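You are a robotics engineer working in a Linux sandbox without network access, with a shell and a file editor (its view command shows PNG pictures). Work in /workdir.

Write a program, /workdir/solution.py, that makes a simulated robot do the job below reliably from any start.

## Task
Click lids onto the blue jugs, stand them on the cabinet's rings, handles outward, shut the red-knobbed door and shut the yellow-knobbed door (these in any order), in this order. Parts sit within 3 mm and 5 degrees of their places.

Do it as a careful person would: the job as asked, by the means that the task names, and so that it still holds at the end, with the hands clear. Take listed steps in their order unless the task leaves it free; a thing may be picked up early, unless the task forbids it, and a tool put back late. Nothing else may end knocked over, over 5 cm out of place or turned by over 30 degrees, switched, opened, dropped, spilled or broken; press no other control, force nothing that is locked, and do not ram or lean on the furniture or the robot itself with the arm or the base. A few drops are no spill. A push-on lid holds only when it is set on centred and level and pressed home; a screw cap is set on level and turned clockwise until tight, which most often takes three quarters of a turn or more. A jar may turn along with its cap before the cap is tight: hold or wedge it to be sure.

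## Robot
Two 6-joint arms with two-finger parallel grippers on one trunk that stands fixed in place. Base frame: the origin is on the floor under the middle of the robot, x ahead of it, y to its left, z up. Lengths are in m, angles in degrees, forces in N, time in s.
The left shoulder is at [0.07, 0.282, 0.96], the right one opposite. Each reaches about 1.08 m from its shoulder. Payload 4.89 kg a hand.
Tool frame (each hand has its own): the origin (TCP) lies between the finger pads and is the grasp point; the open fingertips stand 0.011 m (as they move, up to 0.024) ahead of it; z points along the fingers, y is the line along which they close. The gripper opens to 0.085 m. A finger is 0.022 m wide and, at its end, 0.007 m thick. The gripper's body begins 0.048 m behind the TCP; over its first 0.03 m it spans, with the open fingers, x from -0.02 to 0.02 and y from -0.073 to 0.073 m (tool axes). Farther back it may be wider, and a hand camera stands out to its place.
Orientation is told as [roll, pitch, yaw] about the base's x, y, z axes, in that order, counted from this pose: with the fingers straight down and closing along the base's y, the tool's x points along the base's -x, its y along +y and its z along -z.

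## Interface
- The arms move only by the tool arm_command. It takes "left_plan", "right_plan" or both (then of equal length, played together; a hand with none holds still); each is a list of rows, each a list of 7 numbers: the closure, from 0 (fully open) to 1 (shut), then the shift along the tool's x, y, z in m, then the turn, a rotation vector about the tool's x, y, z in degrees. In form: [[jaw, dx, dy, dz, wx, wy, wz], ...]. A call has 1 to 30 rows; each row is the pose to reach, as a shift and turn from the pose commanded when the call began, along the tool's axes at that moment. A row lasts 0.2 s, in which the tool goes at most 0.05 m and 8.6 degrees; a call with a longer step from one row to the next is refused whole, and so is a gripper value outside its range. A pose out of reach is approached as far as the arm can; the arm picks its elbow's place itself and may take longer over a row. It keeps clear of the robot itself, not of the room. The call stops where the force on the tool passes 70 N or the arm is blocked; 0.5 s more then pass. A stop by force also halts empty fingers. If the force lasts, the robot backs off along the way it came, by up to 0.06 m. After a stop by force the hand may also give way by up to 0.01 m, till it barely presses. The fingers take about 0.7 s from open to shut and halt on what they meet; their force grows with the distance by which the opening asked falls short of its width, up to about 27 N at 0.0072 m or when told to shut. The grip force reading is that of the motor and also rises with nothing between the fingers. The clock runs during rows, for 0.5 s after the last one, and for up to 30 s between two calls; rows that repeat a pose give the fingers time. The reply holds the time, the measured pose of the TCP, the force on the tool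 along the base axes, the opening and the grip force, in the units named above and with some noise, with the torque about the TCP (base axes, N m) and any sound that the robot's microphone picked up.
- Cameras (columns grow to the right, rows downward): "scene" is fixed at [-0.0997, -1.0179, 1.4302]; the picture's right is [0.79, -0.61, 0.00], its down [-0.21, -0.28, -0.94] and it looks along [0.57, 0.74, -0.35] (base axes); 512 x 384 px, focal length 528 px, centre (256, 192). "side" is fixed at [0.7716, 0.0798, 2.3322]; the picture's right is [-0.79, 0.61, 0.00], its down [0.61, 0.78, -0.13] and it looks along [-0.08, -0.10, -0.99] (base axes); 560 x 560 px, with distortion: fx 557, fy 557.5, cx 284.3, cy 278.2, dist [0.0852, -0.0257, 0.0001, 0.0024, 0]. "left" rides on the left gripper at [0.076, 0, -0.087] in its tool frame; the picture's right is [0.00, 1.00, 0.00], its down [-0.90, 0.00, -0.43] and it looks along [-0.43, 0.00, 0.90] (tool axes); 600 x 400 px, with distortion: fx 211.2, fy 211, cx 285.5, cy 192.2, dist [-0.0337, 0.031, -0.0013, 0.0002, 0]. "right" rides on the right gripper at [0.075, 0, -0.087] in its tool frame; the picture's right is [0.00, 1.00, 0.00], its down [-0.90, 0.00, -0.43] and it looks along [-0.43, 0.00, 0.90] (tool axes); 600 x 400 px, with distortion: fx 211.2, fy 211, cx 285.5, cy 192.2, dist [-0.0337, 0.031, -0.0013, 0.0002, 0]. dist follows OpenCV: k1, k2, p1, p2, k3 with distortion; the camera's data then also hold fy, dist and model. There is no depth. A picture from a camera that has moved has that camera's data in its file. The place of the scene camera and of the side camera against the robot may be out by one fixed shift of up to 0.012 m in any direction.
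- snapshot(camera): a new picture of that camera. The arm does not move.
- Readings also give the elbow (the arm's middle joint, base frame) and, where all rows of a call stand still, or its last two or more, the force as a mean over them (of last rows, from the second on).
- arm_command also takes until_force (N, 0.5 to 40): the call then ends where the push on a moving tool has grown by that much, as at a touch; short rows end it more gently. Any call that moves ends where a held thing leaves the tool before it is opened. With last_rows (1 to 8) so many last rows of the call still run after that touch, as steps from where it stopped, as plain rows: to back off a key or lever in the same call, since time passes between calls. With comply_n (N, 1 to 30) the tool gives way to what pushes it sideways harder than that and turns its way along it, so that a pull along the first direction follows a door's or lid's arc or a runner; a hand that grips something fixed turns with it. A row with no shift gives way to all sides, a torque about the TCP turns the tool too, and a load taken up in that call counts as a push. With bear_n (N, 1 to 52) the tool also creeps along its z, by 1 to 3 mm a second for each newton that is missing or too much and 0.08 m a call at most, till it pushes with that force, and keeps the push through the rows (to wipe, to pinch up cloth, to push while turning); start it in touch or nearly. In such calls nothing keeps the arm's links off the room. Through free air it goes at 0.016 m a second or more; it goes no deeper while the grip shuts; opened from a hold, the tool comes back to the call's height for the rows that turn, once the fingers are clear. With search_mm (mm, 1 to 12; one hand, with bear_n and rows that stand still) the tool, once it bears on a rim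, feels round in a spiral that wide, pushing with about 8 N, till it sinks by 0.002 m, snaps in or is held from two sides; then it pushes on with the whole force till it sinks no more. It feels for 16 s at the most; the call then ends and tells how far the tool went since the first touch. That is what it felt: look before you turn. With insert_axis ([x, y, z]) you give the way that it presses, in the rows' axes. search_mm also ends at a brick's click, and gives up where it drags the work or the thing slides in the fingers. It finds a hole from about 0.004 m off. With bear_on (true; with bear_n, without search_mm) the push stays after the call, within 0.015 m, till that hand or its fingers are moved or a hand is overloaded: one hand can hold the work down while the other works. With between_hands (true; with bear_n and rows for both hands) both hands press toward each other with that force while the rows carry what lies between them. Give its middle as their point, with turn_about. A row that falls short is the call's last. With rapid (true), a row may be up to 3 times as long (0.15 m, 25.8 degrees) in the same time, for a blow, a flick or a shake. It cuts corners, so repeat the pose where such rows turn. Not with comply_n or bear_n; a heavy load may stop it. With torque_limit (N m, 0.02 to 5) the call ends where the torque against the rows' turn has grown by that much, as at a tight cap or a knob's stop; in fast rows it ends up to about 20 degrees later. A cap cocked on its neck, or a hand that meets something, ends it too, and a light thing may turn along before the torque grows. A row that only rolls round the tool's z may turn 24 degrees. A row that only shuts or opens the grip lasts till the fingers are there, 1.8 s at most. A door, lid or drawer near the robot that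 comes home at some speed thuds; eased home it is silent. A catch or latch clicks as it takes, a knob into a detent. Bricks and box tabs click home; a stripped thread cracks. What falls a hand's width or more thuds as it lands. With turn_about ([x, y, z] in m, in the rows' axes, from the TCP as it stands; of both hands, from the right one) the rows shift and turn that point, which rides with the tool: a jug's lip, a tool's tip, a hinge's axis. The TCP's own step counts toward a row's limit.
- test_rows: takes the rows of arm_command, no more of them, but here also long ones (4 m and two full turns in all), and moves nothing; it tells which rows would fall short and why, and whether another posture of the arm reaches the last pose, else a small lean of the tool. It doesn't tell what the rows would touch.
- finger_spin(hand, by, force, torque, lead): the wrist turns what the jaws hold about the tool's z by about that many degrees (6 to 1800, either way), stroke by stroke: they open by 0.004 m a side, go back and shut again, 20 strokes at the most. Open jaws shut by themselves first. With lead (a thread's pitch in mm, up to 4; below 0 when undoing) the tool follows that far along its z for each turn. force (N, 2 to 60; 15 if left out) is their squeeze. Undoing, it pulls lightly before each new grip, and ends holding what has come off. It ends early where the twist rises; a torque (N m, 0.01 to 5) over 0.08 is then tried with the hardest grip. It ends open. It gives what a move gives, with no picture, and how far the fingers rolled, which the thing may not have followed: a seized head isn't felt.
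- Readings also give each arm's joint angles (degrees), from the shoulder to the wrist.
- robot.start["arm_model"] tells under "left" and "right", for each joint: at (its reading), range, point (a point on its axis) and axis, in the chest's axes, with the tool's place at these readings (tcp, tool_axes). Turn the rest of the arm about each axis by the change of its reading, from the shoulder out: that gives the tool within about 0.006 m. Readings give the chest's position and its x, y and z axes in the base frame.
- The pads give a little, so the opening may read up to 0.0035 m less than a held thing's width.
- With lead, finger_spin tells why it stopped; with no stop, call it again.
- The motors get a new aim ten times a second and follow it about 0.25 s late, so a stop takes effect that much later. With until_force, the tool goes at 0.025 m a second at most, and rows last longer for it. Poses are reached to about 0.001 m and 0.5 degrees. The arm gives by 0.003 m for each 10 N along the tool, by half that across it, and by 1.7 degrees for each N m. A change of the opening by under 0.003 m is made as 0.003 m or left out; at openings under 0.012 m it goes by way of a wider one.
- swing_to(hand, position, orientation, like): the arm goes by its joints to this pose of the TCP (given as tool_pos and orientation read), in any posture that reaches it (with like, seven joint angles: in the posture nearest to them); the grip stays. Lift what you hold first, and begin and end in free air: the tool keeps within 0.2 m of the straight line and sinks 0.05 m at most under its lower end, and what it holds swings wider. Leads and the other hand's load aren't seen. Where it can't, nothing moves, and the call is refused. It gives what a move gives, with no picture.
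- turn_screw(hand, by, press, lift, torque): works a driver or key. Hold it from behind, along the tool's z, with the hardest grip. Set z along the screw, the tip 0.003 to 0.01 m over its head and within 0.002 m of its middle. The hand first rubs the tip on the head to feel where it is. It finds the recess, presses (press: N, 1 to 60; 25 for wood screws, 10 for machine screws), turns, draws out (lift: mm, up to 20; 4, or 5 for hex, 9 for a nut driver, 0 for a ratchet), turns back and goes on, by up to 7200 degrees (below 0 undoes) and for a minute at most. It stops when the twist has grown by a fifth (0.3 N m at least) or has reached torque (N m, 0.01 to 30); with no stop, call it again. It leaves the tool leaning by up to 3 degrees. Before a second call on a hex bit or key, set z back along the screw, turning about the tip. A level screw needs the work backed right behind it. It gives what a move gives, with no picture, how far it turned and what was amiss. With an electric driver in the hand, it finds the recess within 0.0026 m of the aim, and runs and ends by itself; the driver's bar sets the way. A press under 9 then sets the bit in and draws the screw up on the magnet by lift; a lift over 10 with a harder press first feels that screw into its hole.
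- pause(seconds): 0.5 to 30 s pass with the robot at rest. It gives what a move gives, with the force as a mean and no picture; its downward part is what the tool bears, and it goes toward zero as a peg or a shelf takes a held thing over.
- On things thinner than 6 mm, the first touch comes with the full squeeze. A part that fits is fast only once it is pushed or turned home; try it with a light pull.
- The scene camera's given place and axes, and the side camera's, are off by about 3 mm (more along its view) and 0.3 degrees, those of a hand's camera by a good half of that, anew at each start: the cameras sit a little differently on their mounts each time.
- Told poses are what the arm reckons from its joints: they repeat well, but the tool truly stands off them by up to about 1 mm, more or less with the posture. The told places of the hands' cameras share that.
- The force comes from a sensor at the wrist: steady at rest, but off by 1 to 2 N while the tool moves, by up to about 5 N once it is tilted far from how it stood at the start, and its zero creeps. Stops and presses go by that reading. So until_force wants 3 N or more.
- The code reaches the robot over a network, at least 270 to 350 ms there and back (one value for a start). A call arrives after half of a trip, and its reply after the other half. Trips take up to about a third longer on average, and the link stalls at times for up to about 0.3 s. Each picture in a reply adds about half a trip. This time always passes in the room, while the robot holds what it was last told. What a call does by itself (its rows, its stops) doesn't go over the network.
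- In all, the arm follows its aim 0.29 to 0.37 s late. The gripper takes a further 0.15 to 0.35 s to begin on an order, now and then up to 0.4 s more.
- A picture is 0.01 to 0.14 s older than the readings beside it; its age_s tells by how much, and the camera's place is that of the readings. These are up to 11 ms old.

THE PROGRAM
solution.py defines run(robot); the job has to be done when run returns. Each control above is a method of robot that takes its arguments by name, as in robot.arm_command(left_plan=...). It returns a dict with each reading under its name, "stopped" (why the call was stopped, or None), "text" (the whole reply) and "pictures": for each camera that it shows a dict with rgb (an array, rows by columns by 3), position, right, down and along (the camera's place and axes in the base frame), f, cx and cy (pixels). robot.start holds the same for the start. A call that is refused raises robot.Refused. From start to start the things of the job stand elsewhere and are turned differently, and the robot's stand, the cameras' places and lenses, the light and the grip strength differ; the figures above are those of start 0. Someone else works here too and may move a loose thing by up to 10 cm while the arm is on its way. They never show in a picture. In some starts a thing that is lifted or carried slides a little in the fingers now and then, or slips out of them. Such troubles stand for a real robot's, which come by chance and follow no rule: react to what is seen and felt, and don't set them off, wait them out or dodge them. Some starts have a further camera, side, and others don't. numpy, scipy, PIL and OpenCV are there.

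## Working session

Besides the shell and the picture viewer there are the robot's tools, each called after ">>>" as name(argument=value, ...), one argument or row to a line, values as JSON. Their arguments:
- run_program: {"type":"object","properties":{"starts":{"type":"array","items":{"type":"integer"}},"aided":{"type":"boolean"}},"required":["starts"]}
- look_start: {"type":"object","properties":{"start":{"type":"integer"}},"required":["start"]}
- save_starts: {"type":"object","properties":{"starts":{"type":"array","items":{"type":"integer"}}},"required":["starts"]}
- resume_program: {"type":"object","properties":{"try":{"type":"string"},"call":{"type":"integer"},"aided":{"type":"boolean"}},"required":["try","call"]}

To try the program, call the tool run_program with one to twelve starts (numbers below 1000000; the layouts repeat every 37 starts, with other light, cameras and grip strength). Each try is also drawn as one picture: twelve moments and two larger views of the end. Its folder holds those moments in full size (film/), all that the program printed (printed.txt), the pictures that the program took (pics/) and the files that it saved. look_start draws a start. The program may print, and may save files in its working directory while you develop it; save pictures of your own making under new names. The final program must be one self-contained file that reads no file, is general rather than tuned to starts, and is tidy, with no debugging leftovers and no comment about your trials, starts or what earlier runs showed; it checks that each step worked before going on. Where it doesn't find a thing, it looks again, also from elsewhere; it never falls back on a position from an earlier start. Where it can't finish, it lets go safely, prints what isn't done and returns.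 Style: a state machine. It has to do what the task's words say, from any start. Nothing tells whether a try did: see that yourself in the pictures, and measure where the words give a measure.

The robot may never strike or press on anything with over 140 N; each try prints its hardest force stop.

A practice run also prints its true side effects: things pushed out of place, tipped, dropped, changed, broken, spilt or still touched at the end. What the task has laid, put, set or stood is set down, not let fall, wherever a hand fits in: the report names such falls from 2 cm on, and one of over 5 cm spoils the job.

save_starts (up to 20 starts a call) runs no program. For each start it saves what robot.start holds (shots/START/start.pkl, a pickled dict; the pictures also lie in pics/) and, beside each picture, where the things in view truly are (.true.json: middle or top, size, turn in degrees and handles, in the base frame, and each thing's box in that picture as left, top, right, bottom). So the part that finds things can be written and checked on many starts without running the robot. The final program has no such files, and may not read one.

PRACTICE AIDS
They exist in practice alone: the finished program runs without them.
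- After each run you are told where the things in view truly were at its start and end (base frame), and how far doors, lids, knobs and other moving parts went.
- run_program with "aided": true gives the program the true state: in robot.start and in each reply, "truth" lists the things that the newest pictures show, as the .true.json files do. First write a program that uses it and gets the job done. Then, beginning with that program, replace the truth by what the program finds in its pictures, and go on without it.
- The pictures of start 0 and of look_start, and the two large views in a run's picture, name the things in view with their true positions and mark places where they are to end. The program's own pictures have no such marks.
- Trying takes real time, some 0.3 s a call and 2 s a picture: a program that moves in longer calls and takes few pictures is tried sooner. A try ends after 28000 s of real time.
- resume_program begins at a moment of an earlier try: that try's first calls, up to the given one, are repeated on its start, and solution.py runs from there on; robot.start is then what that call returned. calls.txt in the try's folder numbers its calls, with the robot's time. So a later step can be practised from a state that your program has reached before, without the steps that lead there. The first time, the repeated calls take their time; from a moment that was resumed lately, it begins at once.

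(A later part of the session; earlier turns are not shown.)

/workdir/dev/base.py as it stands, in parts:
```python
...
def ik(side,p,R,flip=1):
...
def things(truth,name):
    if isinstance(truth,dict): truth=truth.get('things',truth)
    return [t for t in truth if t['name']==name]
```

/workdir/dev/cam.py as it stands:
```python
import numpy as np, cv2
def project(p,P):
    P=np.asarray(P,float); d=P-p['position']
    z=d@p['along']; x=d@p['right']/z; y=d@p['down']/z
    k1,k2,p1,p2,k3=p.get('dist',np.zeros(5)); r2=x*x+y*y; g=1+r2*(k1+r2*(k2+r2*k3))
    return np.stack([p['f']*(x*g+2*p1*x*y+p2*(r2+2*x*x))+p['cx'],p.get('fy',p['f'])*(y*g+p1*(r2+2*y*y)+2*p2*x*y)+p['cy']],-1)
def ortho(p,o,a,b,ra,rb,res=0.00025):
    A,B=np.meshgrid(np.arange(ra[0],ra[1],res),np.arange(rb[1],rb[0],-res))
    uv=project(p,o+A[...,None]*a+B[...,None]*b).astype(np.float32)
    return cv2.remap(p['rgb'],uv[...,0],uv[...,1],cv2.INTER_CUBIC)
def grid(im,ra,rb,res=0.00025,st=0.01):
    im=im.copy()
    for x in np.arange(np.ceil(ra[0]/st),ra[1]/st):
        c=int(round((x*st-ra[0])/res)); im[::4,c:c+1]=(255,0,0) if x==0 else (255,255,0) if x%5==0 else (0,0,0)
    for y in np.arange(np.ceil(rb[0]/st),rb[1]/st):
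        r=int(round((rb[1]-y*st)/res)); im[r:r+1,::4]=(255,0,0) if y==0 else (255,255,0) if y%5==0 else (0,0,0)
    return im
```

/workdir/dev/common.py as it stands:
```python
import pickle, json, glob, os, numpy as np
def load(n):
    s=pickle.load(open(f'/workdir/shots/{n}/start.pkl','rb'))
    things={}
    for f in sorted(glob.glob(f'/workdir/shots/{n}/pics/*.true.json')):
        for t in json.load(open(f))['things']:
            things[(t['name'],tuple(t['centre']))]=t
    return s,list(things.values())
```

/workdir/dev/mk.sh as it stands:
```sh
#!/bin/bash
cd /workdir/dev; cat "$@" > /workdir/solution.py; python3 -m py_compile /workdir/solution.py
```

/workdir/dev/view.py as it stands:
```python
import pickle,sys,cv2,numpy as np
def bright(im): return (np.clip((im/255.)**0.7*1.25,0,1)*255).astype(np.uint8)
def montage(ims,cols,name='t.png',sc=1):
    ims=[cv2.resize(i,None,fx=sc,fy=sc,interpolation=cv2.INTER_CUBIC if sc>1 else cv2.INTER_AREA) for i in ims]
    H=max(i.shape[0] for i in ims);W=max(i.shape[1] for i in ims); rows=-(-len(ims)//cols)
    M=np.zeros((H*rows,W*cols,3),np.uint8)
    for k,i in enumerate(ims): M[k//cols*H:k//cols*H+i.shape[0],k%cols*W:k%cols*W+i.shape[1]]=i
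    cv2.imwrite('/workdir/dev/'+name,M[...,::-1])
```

View /workdir/dev/t.png

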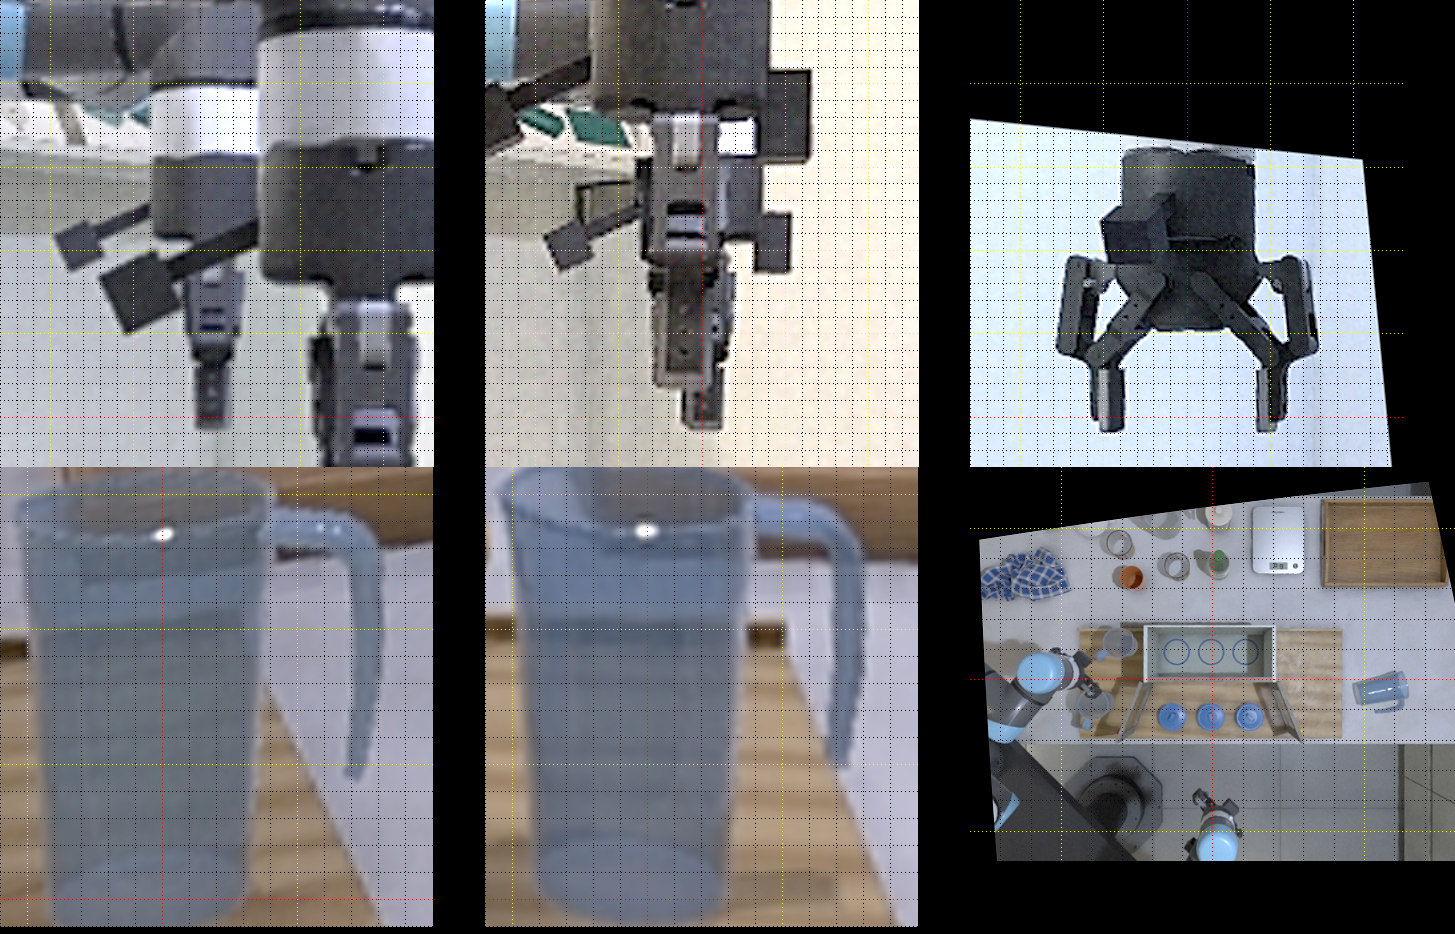

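```bash
cd /workdir/dev
cat > p1_geometry.py <<'E'
"""Clicks lids onto the blue jugs, stands them on the cabinet's rings with the handles outward
and shuts both doors.

A state machine (Job) drives the work. Things are found by fitting their known shapes to the
pictures of the hand cameras; every move is planned against a model of the scene.
Poses are 4 x 4 matrices in the base frame; lengths are in m, angles in degrees.
"""
import itertools
from dataclasses import dataclass, field

import cv2
import numpy as np
from scipy import ndimage
from scipy.optimize import least_squares
from scipy.spatial.transform import Rotation

# ---------------------------------------------------------------------------- shapes of the things

# Jug frame: origin in the middle of the foot, z up the axis, x toward the handle.
JUG_HEIGHT = 0.147
JUG_FOOT_RADIUS = 0.0355
JUG_RIM_RADIUS = 0.0453
JUG_LYING_SLOPE = 3.8
JUG_LYING_ROLL = 24.0
HANDLE_WIDTH = 0.023
HANDLE_THICKNESS = 0.011
HANDLE_LINE = np.array([[0.046, 0.139], [0.066, 0.138], [0.078, 0.128], [0.081, 0.105],
                        [0.081, 0.080], [0.078, 0.060], [0.075, 0.047]])

# Lid frame: origin in the middle of the plug's end, z up, x along the tab.
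LID_RADIUS = 0.0443
LID_PLUG_RADIUS = 0.0425
LID_FLANGE = 0.0245
LID_HEIGHT = 0.046
LID_SEAT = 0.128
TAB_LENGTH = 0.032
TAB_WIDTH = 0.012

# Cabinet frame: origin on the board midway between the hinges, x to the right, y into the cabinet.
CABINET_HALF_WIDTH = 0.1835
CABINET_DEPTH = 0.157
CABINET_HEIGHT = 0.255
CABINET_WALL = 0.0115
CABINET_FLOOR = 0.0095
RING_RADIUS = 0.041
RING_SPOTS = np.array([[-0.1125, 0.095], [0.0, 0.095], [0.1125, 0.095]])
DOOR_WIDTH = 0.183
DOOR_THICKNESS = 0.013
DOOR_STOP = 120.0
DOOR_SIDE = {'red': -1, 'yellow': 1}
KNOB = (0.1676, 0.0276, 0.150)
BOARD_X, BOARD_Y, BOARD_THICKNESS = 0.43, (-0.186, 0.174), 0.012
TABLE_EDGE = -0.21

X, Y, Z = np.eye(3)

# ---------------------------------------------------------------------------------------- poses


def shift(x=0.0, y=0.0, z=0.0):
    pose = np.eye(4)
    pose[:3, 3] = x, y, z
    return pose


def turn(axis, degrees):
    pose = np.eye(4)
    pose[:3, :3] = Rotation.from_rotvec(np.multiply(axis, degrees), degrees=True).as_matrix()
    return pose


def nudge(values):
    """The pose given by a shift (m) and a rotation vector (rad)."""
    pose = shift(*values[:3])
    pose[:3, :3] = Rotation.from_rotvec(values[3:]).as_matrix()
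    return pose


inverse = np.linalg.inv
FINGERS_DOWN = np.diag([-1.0, 1.0, -1.0, 1.0])


def hand_pose(point, heading=0.0, lean=0.0, roll=0.0):
    """The tool at a point, its fingers leaning from straight down toward a heading."""
    return shift(*point) @ turn(Z, heading) @ turn(Y, -lean) @ FINGERS_DOWN @ turn(Z, roll)


def apply(pose, points):
    return np.asarray(points, float) @ np.swapaxes(pose[..., :3, :3], -1, -2) + (
        pose[..., None, :3, 3] if pose.ndim > 2 else pose[:3, 3])


def unit(vectors):
    return vectors / np.maximum(np.linalg.norm(vectors, axis=-1, keepdims=True), 1e-12)


def wrap(degrees):
    return (degrees + 180.0) % 360.0 - 180.0


def heading_of(vector):
    return np.degrees(np.arctan2(vector[1], vector[0]))


def tilt_of(pose):
    return np.degrees(np.arccos(np.clip(pose[2, 2], -1.0, 1.0)))


def gap(a, b):
    """The distance and the angle between two poses."""
    cosine = (np.sum(a[..., :3, :3] * b[..., :3, :3], axis=(-1, -2)) - 1.0) / 2.0
    return (np.linalg.norm(a[..., :3, 3] - b[..., :3, 3], axis=-1),
            np.degrees(np.arccos(np.clip(cosine, -1.0, 1.0))))


def between(a, b, step, step_angle):
    """Poses on the straight way from a to b, without a and with b."""
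    distance, angle = gap(a, b)
    count = int(max(1, np.ceil(distance / step), np.ceil(angle / step_angle)))
    part = np.arange(1, count + 1)[:, None] / count
    swing = Rotation.from_matrix(a[:3, :3].T @ b[:3, :3]).as_rotvec()
    poses = np.tile(np.eye(4), (count, 1, 1))
    poses[:, :3, :3] = a[:3, :3] @ Rotation.from_rotvec(part * swing).as_matrix()
    poses[:, :3, 3] = a[:3, 3] + part * (b[:3, 3] - a[:3, 3])
    return poses


def circle(radius, height, count=48):
    angle = np.arange(count) * 2.0 * np.pi / count
    return np.stack([radius * np.cos(angle), radius * np.sin(angle), np.full(count, height)], 1)


def beads(a, b, radius, count):
    """A row of spheres (x, y, z, radius) from a to b."""
    return np.c_[np.linspace(a, b, count), np.full(count, radius)]


def moved(pose, spheres):
    return np.c_[apply(pose, spheres[:, :3]), spheres[:, 3]]


def jug_radius(height):
    return np.interp(height, [0.0, 0.12, JUG_HEIGHT], [JUG_FOOT_RADIUS, 0.043, JUG_RIM_RADIUS])


def standing(x, y, z, heading):
    return shift(x, y, z) @ turn(Z, heading)


def lying(x, y, z, heading, side):
    """A jug on its side and handle on a top at height z: its middle at x, y, its mouth toward
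    the heading, its handle to the left (side 1) or right (side -1) of that."""
    return (shift(x, y, z + JUG_FOOT_RADIUS) @ turn(Z, heading) @ shift(-JUG_HEIGHT / 2)
            @ turn(Y, 90.0 - JUG_LYING_SLOPE) @ turn(Z, side * (90.0 - JUG_LYING_ROLL)))


E
cat > p2_world.py <<'E'
# ------------------------------------------------------------------------------ the scene's model


@dataclass(eq=False)
class Solid:
    """A box with half sizes, grown by a radius in its own x and y."""
    pose: np.ndarray
    half: tuple
    radius: float = 0.0
    support: bool = False

    def distance(self, points):
        pose = self.pose.astype(np.float32)
        out = np.abs((points - pose[:3, 3]) @ pose[:3, :3]) - np.float32(self.half)
        x, y, z = out[..., 0], out[..., 1], out[..., 2]
        flat = (np.hypot(np.maximum(x, 0), np.maximum(y, 0))
                + np.minimum(np.maximum(x, y), 0) - np.float32(self.radius))
        return np.hypot(np.maximum(flat, 0), np.maximum(z, 0)) + np.minimum(np.maximum(flat, z), 0)


def box(frame, x, y, z, support=False):
    low, high = np.sort(np.array([x, y, z], float), axis=1).T
    return Solid(frame @ shift(*(low + high) / 2), tuple((high - low) / 2), 0.0, support)


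def drum(frame, radius, low, high):
    return Solid(frame @ shift(z=(low + high) / 2), (0.0, 0.0, (high - low) / 2), radius)


def rod(a, b, radius):
    frame = shift(*a)
    frame[:3, :3] = Rotation.align_vectors([b - a], [Z])[0].as_matrix()
    return drum(frame, radius, -radius, np.linalg.norm(b - a) + radius)


@dataclass(eq=False)
class Lid:
    pose: np.ndarray
    failures: int = 0

    def solids(self):
        return [drum(self.pose, LID_RADIUS, 0.0, 0.029),
                box(self.pose, (-TAB_LENGTH / 2, TAB_LENGTH / 2), (-TAB_WIDTH / 2, TAB_WIDTH / 2),
                    (0.029, LID_HEIGHT))]

    def spheres(self):
        return np.c_[np.r_[circle(0.032, 0.012, 12), [[0.0, 0.0, 0.012]]], np.full(13, 0.0125)]


@dataclass(eq=False)
class Jug:
    pose: np.ndarray
    tab: float = None  # the turn of its lid's tab from the handle; None without a lid
    failures: int = 0

    @property
    def upright(self):
        return tilt_of(self.pose) < 30.0

    @property
    def lidded(self):
        return self.tab is not None

    @property
    def middle(self):
        return apply(self.pose, [0.0, 0.0, JUG_HEIGHT / 2])

    def seat(self):
        """The pose of its lid in its own frame."""
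        return standing(0.0, 0.0, LID_SEAT, self.tab or 0.0)

    def solids(self):
        half = HANDLE_WIDTH / 2
        parts = [drum(self.pose, jug_radius(0.07), 0.0, 0.07),
                 drum(self.pose, JUG_RIM_RADIUS + 0.001, 0.07, JUG_HEIGHT),
                 box(self.pose, (0.04, 0.084), (-half, half), (0.13, 0.145)),
                 box(self.pose, (0.072, 0.087), (-half, half), (0.045, 0.13))]
        return parts + (Lid(self.pose @ self.seat()).solids() if self.lidded else [])

    def spheres(self):
        parts = [[[0.0, 0.0, h, jug_radius(h)] for h in (0.037, 0.06, 0.083, 0.104)],
                 np.c_[circle(0.024, 0.012, 8), np.full(8, 0.012)],
                 np.c_[circle(0.032, 0.136, 10), np.full(10, 0.015)],
                 [[r, 0.0, h, 0.011] for r, h in HANDLE_LINE[1:]]]
        if self.lidded:
            parts.append([[0.0, 0.0, LID_SEAT + 0.03, 0.02]])
        return np.concatenate(parts)


@dataclass
class Scene:
    cabinet: np.ndarray = None
    doors: dict = field(default_factory=lambda: dict.fromkeys(DOOR_SIDE, DOOR_STOP))
    jugs: list = field(default_factory=list)
    lids: list = field(default_factory=list)

    def local(self, points):
        return apply(inverse(self.cabinet), points)

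    def door_frame(self, colour, angle=None):
        """Origin at the hinge's foot, x along the door, y out of its outer face (mirrored for one door)."""
        side = DOOR_SIDE[colour]
        angle = self.doors[colour] if angle is None else angle
        return (self.cabinet @ shift(side * CABINET_HALF_WIDTH) @ turn(Z, side * angle)
                @ np.diag([-side, -1.0, 1.0, 1.0]))

    def door_solids(self, colour, angle=None):
        frame = self.door_frame(colour, angle)
        along, out, up = KNOB
        return [box(frame, (0.0, DOOR_WIDTH), (0.0, DOOR_THICKNESS), (0.0, CABINET_HEIGHT)),
                box(frame, (along - 0.013, along + 0.013), (0.0, out + 0.008), (up - 0.013, up + 0.013))]

    def ring(self, index):
        """The pose of a jug that stands on a ring with its handle outward."""
        return self.cabinet @ standing(*RING_SPOTS[index], CABINET_FLOOR, -90.0)

    def top_under(self, point):
        """The height of what a thing at this point stands on."""
        x, y, _ = self.local(point)
        if abs(x) < CABINET_HALF_WIDTH and 0.0 < y < CABINET_DEPTH:
            return self.cabinet[2, 3] + CABINET_FLOOR
        on_board = abs(x) < BOARD_X and BOARD_Y[0] < y < BOARD_Y[1]
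        return self.cabinet[2, 3] - (0.0 if on_board else BOARD_THICKNESS)

    def walls(self):
        frame, wide, inner = self.cabinet, CABINET_HALF_WIDTH, CABINET_HALF_WIDTH - CABINET_WALL
        depth, height = (0.0, CABINET_DEPTH), (0.0, CABINET_HEIGHT)
        return [box(frame, (-wide, -inner), depth, height), box(frame, (inner, wide), depth, height),
                box(frame, (-wide, wide), (CABINET_DEPTH - 0.008, CABINET_DEPTH), height)]

    def furniture(self):
        """The cabinet, what it stands on, and the parts of the room that the arms keep out of."""
        frame, wide, table = self.cabinet, CABINET_HALF_WIDTH, -BOARD_THICKNESS
        return self.walls() + [
            box(frame, (-wide, wide), (0.0, CABINET_DEPTH), (CABINET_HEIGHT - 0.013, CABINET_HEIGHT)),
            box(frame, (-wide, wide), (0.0, CABINET_DEPTH), (-0.1, CABINET_FLOOR), support=True),
            box(frame, (-BOARD_X, BOARD_X), BOARD_Y, (-0.1, 0.0), support=True),
            box(frame, (-BOARD_X, BOARD_X), (BOARD_Y[1] - 0.01, BOARD_Y[1]), (0.0, 0.012), support=True),
            box(frame, (-1.5, 1.5), (TABLE_EDGE, 1.0), (-0.7, table), support=True),
            box(frame, (-0.45, 1.5), (0.27, 1.0), (table, 0.22)),
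            box(frame, (-1.5, -0.45), (0.29, 1.0), (table, 0.03)),
            box(frame, (0.60, 1.5), (-1.5, TABLE_EDGE), (-0.7, 1.5))]

    def solids(self, without=()):
        solids = self.furniture()
        for colour in DOOR_SIDE:
            if colour not in without:
                solids += self.door_solids(colour)
        for thing in self.jugs + self.lids:
            if thing not in without:
                solids += thing.solids()
        return solids


def clearance_of(points, radii, solids):
    """For each set of spheres, the least distance to the solids (cut off at 0.06 m)."""
    points, radii = points.astype(np.float32), radii.astype(np.float32)
    least = np.full(len(points), 0.06, np.float32)
    if not points.size:
        return least
    middle = (points.min(axis=1) + points.max(axis=1)) / 2
    extent = (np.linalg.norm(points - middle[:, None], axis=2) + radii).max(axis=1)
    for solid in solids:
        near = np.flatnonzero(solid.distance(middle) - extent < least)
        if near.size:
            least[near] = np.minimum(least[near], (solid.distance(points[near]) - radii).min(axis=1))
    return least


# ------------------------------------------------------------------------------ the robot's model

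FULL_OPENING = 0.085


def tip_reach(opening):
    """How far the fingertips stand ahead of the TCP."""
    return np.sqrt(0.0571 ** 2 - (opening / 2 - 0.005) ** 2) - 0.0325


def finger_spheres(opening):
    half, tip = opening / 2, tip_reach(opening)
    elbow = np.interp(opening, [0.0, 0.045, FULL_OPENING], [0.056, 0.061, 0.063]), tip - 0.096
    knuckle = half + 0.024, tip - 0.052
    one = np.concatenate([
        [[x, half + 0.0055, tip - back, 0.0058] for x in (-0.0055, 0.0055) for back in (0.005, 0.017, 0.03)],
        [[0.0, half + 0.012, tip - 0.042, 0.012]],
        *[beads((x, *knuckle), (x, *elbow), 0.009, 4) for x in (-0.009, 0.009)]])
    return np.r_[one, one * [1, -1, 1, 1]]


HAND_SPHERES = np.concatenate([
    beads((0, -0.02, -0.07), (0, 0.02, -0.07), 0.024, 3),
    beads((0, 0, -0.105), (0, 0, -0.205), 0.042, 5),
    beads((0.083, 0, -0.101), (0.05, 0, -0.118), 0.02, 2),
    [[-0.043, y, z, 0.017] for y in (-0.01, 0.01) for z in (-0.096, -0.112)]])


class Kinematics:
    """Closed-form inverse kinematics of one arm, with the elbow up and the wrist not flipped."""

    def __init__(self, model, chest):
        points = apply(chest, model['point'])
        across = unit(chest[:3, :3] @ model['axis'][1])
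        self.sign = np.sign(model['axis'][0][2])
        self.base = points[0]

        def flat(vector):
            return np.linalg.norm(vector - (vector @ across) * across)

        tcp, fingers = apply(chest, model['tcp']), chest[:3, :3] @ model['tool_axes'][2]
        link = unit(chest[:3, :3] @ model['axis'][5])
        self.upper, self.fore = flat(points[3] - points[1]), flat(points[4] - points[3])
        self.link = abs((tcp - points[4]) @ link)
        self.tool = (tcp - points[5]) @ fingers
        self.offset = (points[5] - self.base) @ across
        self.limits = np.delete(np.array(model['range']), 2, axis=0) + [6.0, -6.0]
        self.limits[2, 0] = 14.0
        self.limits[4] = 22.0, 158.0

    def solve(self, poses):
        """Joint angles, whether they are allowed, and the arm's corner points for each pose."""
        fingers = poses[:, :3, 2]
        wrist = poses[:, :3, 3] - self.tool * fingers - self.base
        out = np.hypot(wrist[:, 0], wrist[:, 1])
        swing = np.arctan2(wrist[:, 1], wrist[:, 0]) - np.arcsin(np.clip(self.offset / out, -1, 1))
        ahead = np.stack([np.cos(swing), np.sin(swing), 0 * swing], 1)
        across = np.cross(Z, ahead)
        link = unit(np.cross(fingers, across))
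        joint = wrist - self.link * link
        reach, height = np.sum(joint * ahead, 1), joint[:, 2]
        cosine = (reach ** 2 + height ** 2 - self.upper ** 2 - self.fore ** 2) / (2 * self.upper * self.fore)
        elbow = np.arccos(np.clip(cosine, -1, 1))
        shoulder = np.arctan2(reach, height) - np.arctan2(self.fore * np.sin(elbow),
                                                          self.upper + self.fore * np.cos(elbow))

        def about(axis, a, b):
            return np.arctan2(np.sum(np.cross(a, b) * axis, 1), np.sum(a * b, 1))

        angles = np.degrees(np.stack([
            self.sign * swing, shoulder, elbow,
            shoulder + elbow - np.arctan2(np.sum(link * ahead, 1), link[:, 2]) + np.pi / 2,
            np.pi / 2 - self.sign * about(link, np.cross(across, link), fingers),
            self.sign * about(fingers, -link, poses[:, :3, 0])], 1))
        angles[:, 3] = wrap(angles[:, 3] - 100.0) + 100.0
        allowed = np.all((angles > self.limits[:, 0]) & (angles < self.limits[:, 1]), 1) & (out > 0.19)
        bend = self.upper * (np.sin(shoulder)[:, None] * ahead + np.cos(shoulder)[:, None] * Z)
        inward = self.offset * across
        corners = self.base + np.stack([inward, bend + inward, bend, joint - 1.1 * inward,
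                                        joint - 0.02 * link, wrist + 0.02 * link], 1)
        return angles, allowed, corners

    @staticmethod
    def spheres(corners):
        """The middles and radii of spheres round the upper arm, the forearm and the wrist."""
        rows = [(0, 1, 0.062, 6), (2, 3, 0.052, 8), (3, 4, 0.048, 4), (4, 5, 0.048, 4)]
        points = [np.linspace(corners[:, a], corners[:, b], count, axis=1) for a, b, _, count in rows]
        return np.concatenate(points, 1), np.concatenate([np.full(n, r) for _, _, r, n in rows])

    def solids(self, pose):
        corners = self.solve(pose[None])[2][0]
        return [rod(corners[a], corners[a + 1], 0.065) for a in range(5)] + [
            drum(pose, 0.1, -self.tool - 0.06, 0.03)]


def trunk_solids(chest, arms):
    return [box(chest, (-0.1, 0.155), (-0.55, 0.55), (-0.22, -0.155)), drum(chest, 0.07, -1.0, 1.0)] + [
        drum(shift(*arm.base), 0.075, -0.17, 0.08) for arm in arms]


class Space:
    """Where one arm, with its fingers' opening and its load, can go among solids."""

    MARGIN = 0.022

    def __init__(self, kinematics, solids, trunk, opening, load=None):
        self.kinematics, self.solids, self.trunk = kinematics, solids, trunk
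        self.fingers = finger_spheres(opening)
        self.load = np.zeros((0, 4)) if load is None else load

    def clearance(self, poses, touching=False):
        """The room left at each pose, -1 where it is out of reach. With touching, the load and
        the fingers may come down to what supports things."""
        _, allowed, corners = self.kinematics.solve(poses)
        room = np.full(len(poses), -1.0)
        poses, corners = poses[allowed], corners[allowed]
        arm, arm_radii = self.kinematics.spheres(corners)
        solids = self.solids + self.trunk
        upright = [solid for solid in solids if not solid.support]
        hand = apply(poses, HAND_SPHERES[:, :3])
        load = apply(poses, self.load[:, :3])
        parts = [clearance_of(arm[:, :6], arm_radii[:6], self.solids),
                 clearance_of(arm[:, 6:], arm_radii[6:], solids),
                 clearance_of(hand, HAND_SPHERES[:, 3], solids),
                 clearance_of(apply(poses, self.fingers[:, :3]), self.fingers[:, 3],
                              upright if touching else solids),
                 clearance_of(load, self.load[:, 3], upright if touching else solids)]
        ends = np.concatenate([hand, load[:, :4]], 1)
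        radii = np.r_[HAND_SPHERES[:, 3], self.load[:4, 3]]
        own = np.linalg.norm(ends[:, :, None] - arm[:, None, :13], axis=3) - radii[:, None] - arm_radii[:13]
        room[allowed] = np.min(parts + [own.min(axis=(1, 2), initial=1.0)], axis=0)
        return room

    def line_room(self, a, b, touching=False):
        """The poses on the straight way from a to b and the room at each; -1 where a joint would jump."""
        poses = np.concatenate([a[None], between(a, b, 0.012, 3.0)])
        angles, allowed, _ = self.kinematics.solve(poses)
        if not allowed[1:].all() or np.abs(np.diff(angles, axis=0)).max() > 15.0:
            return poses, np.full(len(poses), -1.0)
        return poses, self.clearance(poses, touching)

    def route(self, start, goal, turn_weight=0.002):
        """Way points to the goal, with two corners at most and room to spare; None if there are none."""
        ends = np.array([start, goal])
        end_room = self.clearance(ends)
        if end_room[1] < 0.0:
            return None

        def free(a, b):
            poses, room = self.line_room(a, b)
            distance, angle = gap(poses[:, None], ends[None])
            needed = (end_room - 0.002 + 0.1 * (distance + 0.001 * angle)).min(axis=1)
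            return bool(np.all(room[1:] >= np.clip(needed[1:], -0.01, self.MARGIN)))

        def length(a, b):
            distance, angle = gap(a, b)
            return np.hypot(distance, turn_weight * angle)

        if free(start, goal):
            return [goal]
        nodes = self.corners(start, goal)
        first, last = length(nodes, start), length(nodes, goal)
        cost = first[:, None] + length(nodes[:, None], nodes[None]) + last[None] + 0.05
        cost[np.diag_indices(len(nodes))] -= 0.05
        cost[gap(nodes[:, None], nodes[None])[1] > 170.0] = np.inf
        leaves, arrives = {}, {}
        for _ in range(1500):
            i, j = np.unravel_index(np.argmin(cost), cost.shape) if cost.size else (None, None)
            if i is None or not np.isfinite(cost[i, j]):
                break
            if i not in leaves:
                leaves[i] = free(start, nodes[i])
            if leaves[i] and j not in arrives:
                arrives[j] = free(nodes[j], goal)
            if not leaves[i]:
                cost[i] = np.inf
            elif not arrives[j]:
                cost[:, j] = np.inf
            elif i == j or free(nodes[i], nodes[j]):
                return [nodes[i], goal] if i == j else [nodes[i], nodes[j], goal]
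            else:
                cost[i, j] = np.inf
        return None

    def corners(self, start, goal, count=260):
        """Free poses to route through; they keep the load as level as it is at one of the ends."""
        rng = np.random.default_rng(0)
        nodes = []
        for end in (start, goal):
            inward = unit((self.kinematics.base - end[:3, 3]) * [1, 1, 0])
            for up, back in itertools.product((0.0, 0.05, 0.1, 0.16, 0.23, 0.3), (0.0, 0.08, 0.16)):
                nodes += [shift(*(up * Z + back * inward)) @ end, shift(z=up) @ end @ shift(z=-back - 0.05)]
        low = np.minimum(start[:3, 3], goal[:3, 3]) - [0.25, 0.25, 0.0]
        high = np.maximum(start[:3, 3], goal[:3, 3]) + [0.12, 0.2, 0.3]
        for _ in range(4 * count):
            end = (start, goal)[rng.integers(2)]
            if not len(self.load) and rng.random() < 0.3:
                end = FINGERS_DOWN
            node = turn(Z, rng.choice([0.0, rng.normal(0.0, 40.0), rng.uniform(-180.0, 180.0)])) @ end
            node[:3, 3] = rng.uniform(low, high)
            nodes.append(node)
        nodes = np.array(nodes)
        return nodes[self.clearance(nodes) > self.MARGIN][:count]


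E
cat > truth.py <<'E'
def truth_jug(t):
    c=np.array(t['centre']); hp=np.array(t['handles'][0])
    if t['tilt']<30:
        h=t['yaw']-90; a=c-0.0185*turn(Z,h)[:3,0]
        return standing(a[0],a[1],round(c[2]-0.0735,4)-0.0005,h)
    best=None
    for side in (1,-1):
        for h in np.arange(0,360,0.5):
            P=lying(0,0,0.71,h,side); cc=apply(P,[0.0185,0,0.0735]); hh=apply(P,[0.0805,0,0.093])
            e=np.linalg.norm(((hh-cc)-(hp-c))[:2])+0.001*abs(wrap(heading_of(P[:3,1])-180-t['yaw']))*0+0.002*max(0,abs(wrap(h-(t['yaw']-90)))-30)*0
            xb=-P[:3,1]*-1
            e+=0.0003*abs(wrap(heading_of(P[:3,1])-t['yaw']))
            if best is None or e<best[0]: best=(e,shift(*(c-cc)[:2])@P,side,h,cc[2],hh[2])
    return best[1]
def truth_scene(T):
    D={t['name']:t for t in T}
    r=np.array(D['red-knobbed door']['pivot']);y=np.array(D['yellow-knobbed door']['pivot'])
    S=Scene(standing(*((r+y)/2),round(heading_of(y-r))))
    S.doors={'red':D['red-knobbed door']['now'],'yellow':D['yellow-knobbed door']['now']}
    S.jugs=[Jug(truth_jug(t)) for t in T if t['name']=='small blue jug']
    S.lids=[Lid(standing(*t['centre'][:2],t['centre'][2]-0.023,t['yaw']+90)) for t in T if t['name']=='blue lid']
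    return S
E
cat > lib.py <<'E'
import glob
exec(''.join(open(f).read() for f in sorted(glob.glob('/workdir/dev/p[0-9]_*.py')))+open('/workdir/dev/truth.py').read())
from common import *
E
python3 -c "
from lib import *
from cam import project
from view import *
import base
s,T=load(0)
for h in ('left','right'):
    K=Kinematics(s['arm_model'][h],shift(*s['chest position'])); print(K.upper,K.fore,K.link,K.tool,K.offset,K.base)
    P=hand_pose([0.7,0.1,0.9],30,40,20); print(K.solve(P[None])[0].round(1),base.ik(h,P[:3,3],P[:3,:3]).round(1))
ims=[]
for n in (0,11,13,16,23,28,32,34):
    s,T=load(n); S=truth_scene(T); p=s['pictures']['side']; im=cv2.resize(bright(p['rgb']),None,fx=3,fy=3,interpolation=cv2.INTER_CUBIC)
    for j in S.jugs:
        if j.upright: continue
        pts=np.r_[circle(JUG_FOOT_RADIUS,0),circle(JUG_RIM_RADIUS,.147),[[r,0,h] for r,h in HANDLE_LINE]]
        for q in project(p,apply(j.pose,pts))*3+1: cv2.circle(im,tuple(q.round().astype(int)),1,(255,0,0),-1)
        c=(project(p,j.middle)*3).astype(int); print(n,j.middle.round(3),heading_of(j.pose[:3,2]).round(),apply(j.pose,[0.0805,0,0.093]).round(3),apply(j.pose,[0.0185,0,0.0735]).round(3))
    im=np.pad(im,((200,200),(200,200),(0,0))); ims.append(im[c[1]+20:c[1]+380,c[0]+20:c[0]+380])
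montage(ims,4)
"
```

```text
0.42501785915259993 0.3920040413795432 0.0999623798428225 0.24206861999999998 -0.13400245403343472 [0.0601 0.4203 0.96  ]
[[ 26.2  35.6  96.5 157.1 122.3  28.9]] [ 26.2  35.6   0.   96.5 157.2 122.3  28.8]
0.42501477946125715 0.3919756457905761 0.10002461044599939 0.24198435999999998 0.1340115217121697 [ 0.0601 -0.4197  0.96  ]
[[ 29.7  41.9  88.8 170.7  89.8  19.7]] [ 29.7  41.9   0.   88.8 170.7  89.8  19.8]
0 [ 1.112 -0.319  0.75 ] -32.0 [ 1.091 -0.393  0.719] [ 1.103 -0.334  0.743]
11 [0.422 0.466 0.75 ] 126.0 [0.35  0.44  0.719] [0.408 0.456 0.743]
13 [0.354 0.324 0.75 ] 148.0 [0.297 0.273 0.719] [0.345 0.31  0.743]
16 [0.759 0.478 0.75 ] 90.0 [0.686 0.501 0.719] [0.742 0.479 0.743]
23 [0.83  0.477 0.75 ] 91.0 [0.756 0.497 0.719] [0.813 0.477 0.743]
28 [0.467 0.491 0.75 ] 126.0 [0.513 0.551 0.719] [0.48  0.501 0.743]
32 [0.862 0.481 0.75 ] 39.0 [0.833 0.551 0.719] [0.852 0.494 0.743]
32 [0.717 0.487 0.75 ] 86.0 [0.645 0.515 0.719] [0.7   0.489 0.743]
34 [0.761 0.483 0.75 ] 82.0 [0.837 0.494 0.719] [0.778 0.481 0.743]
```

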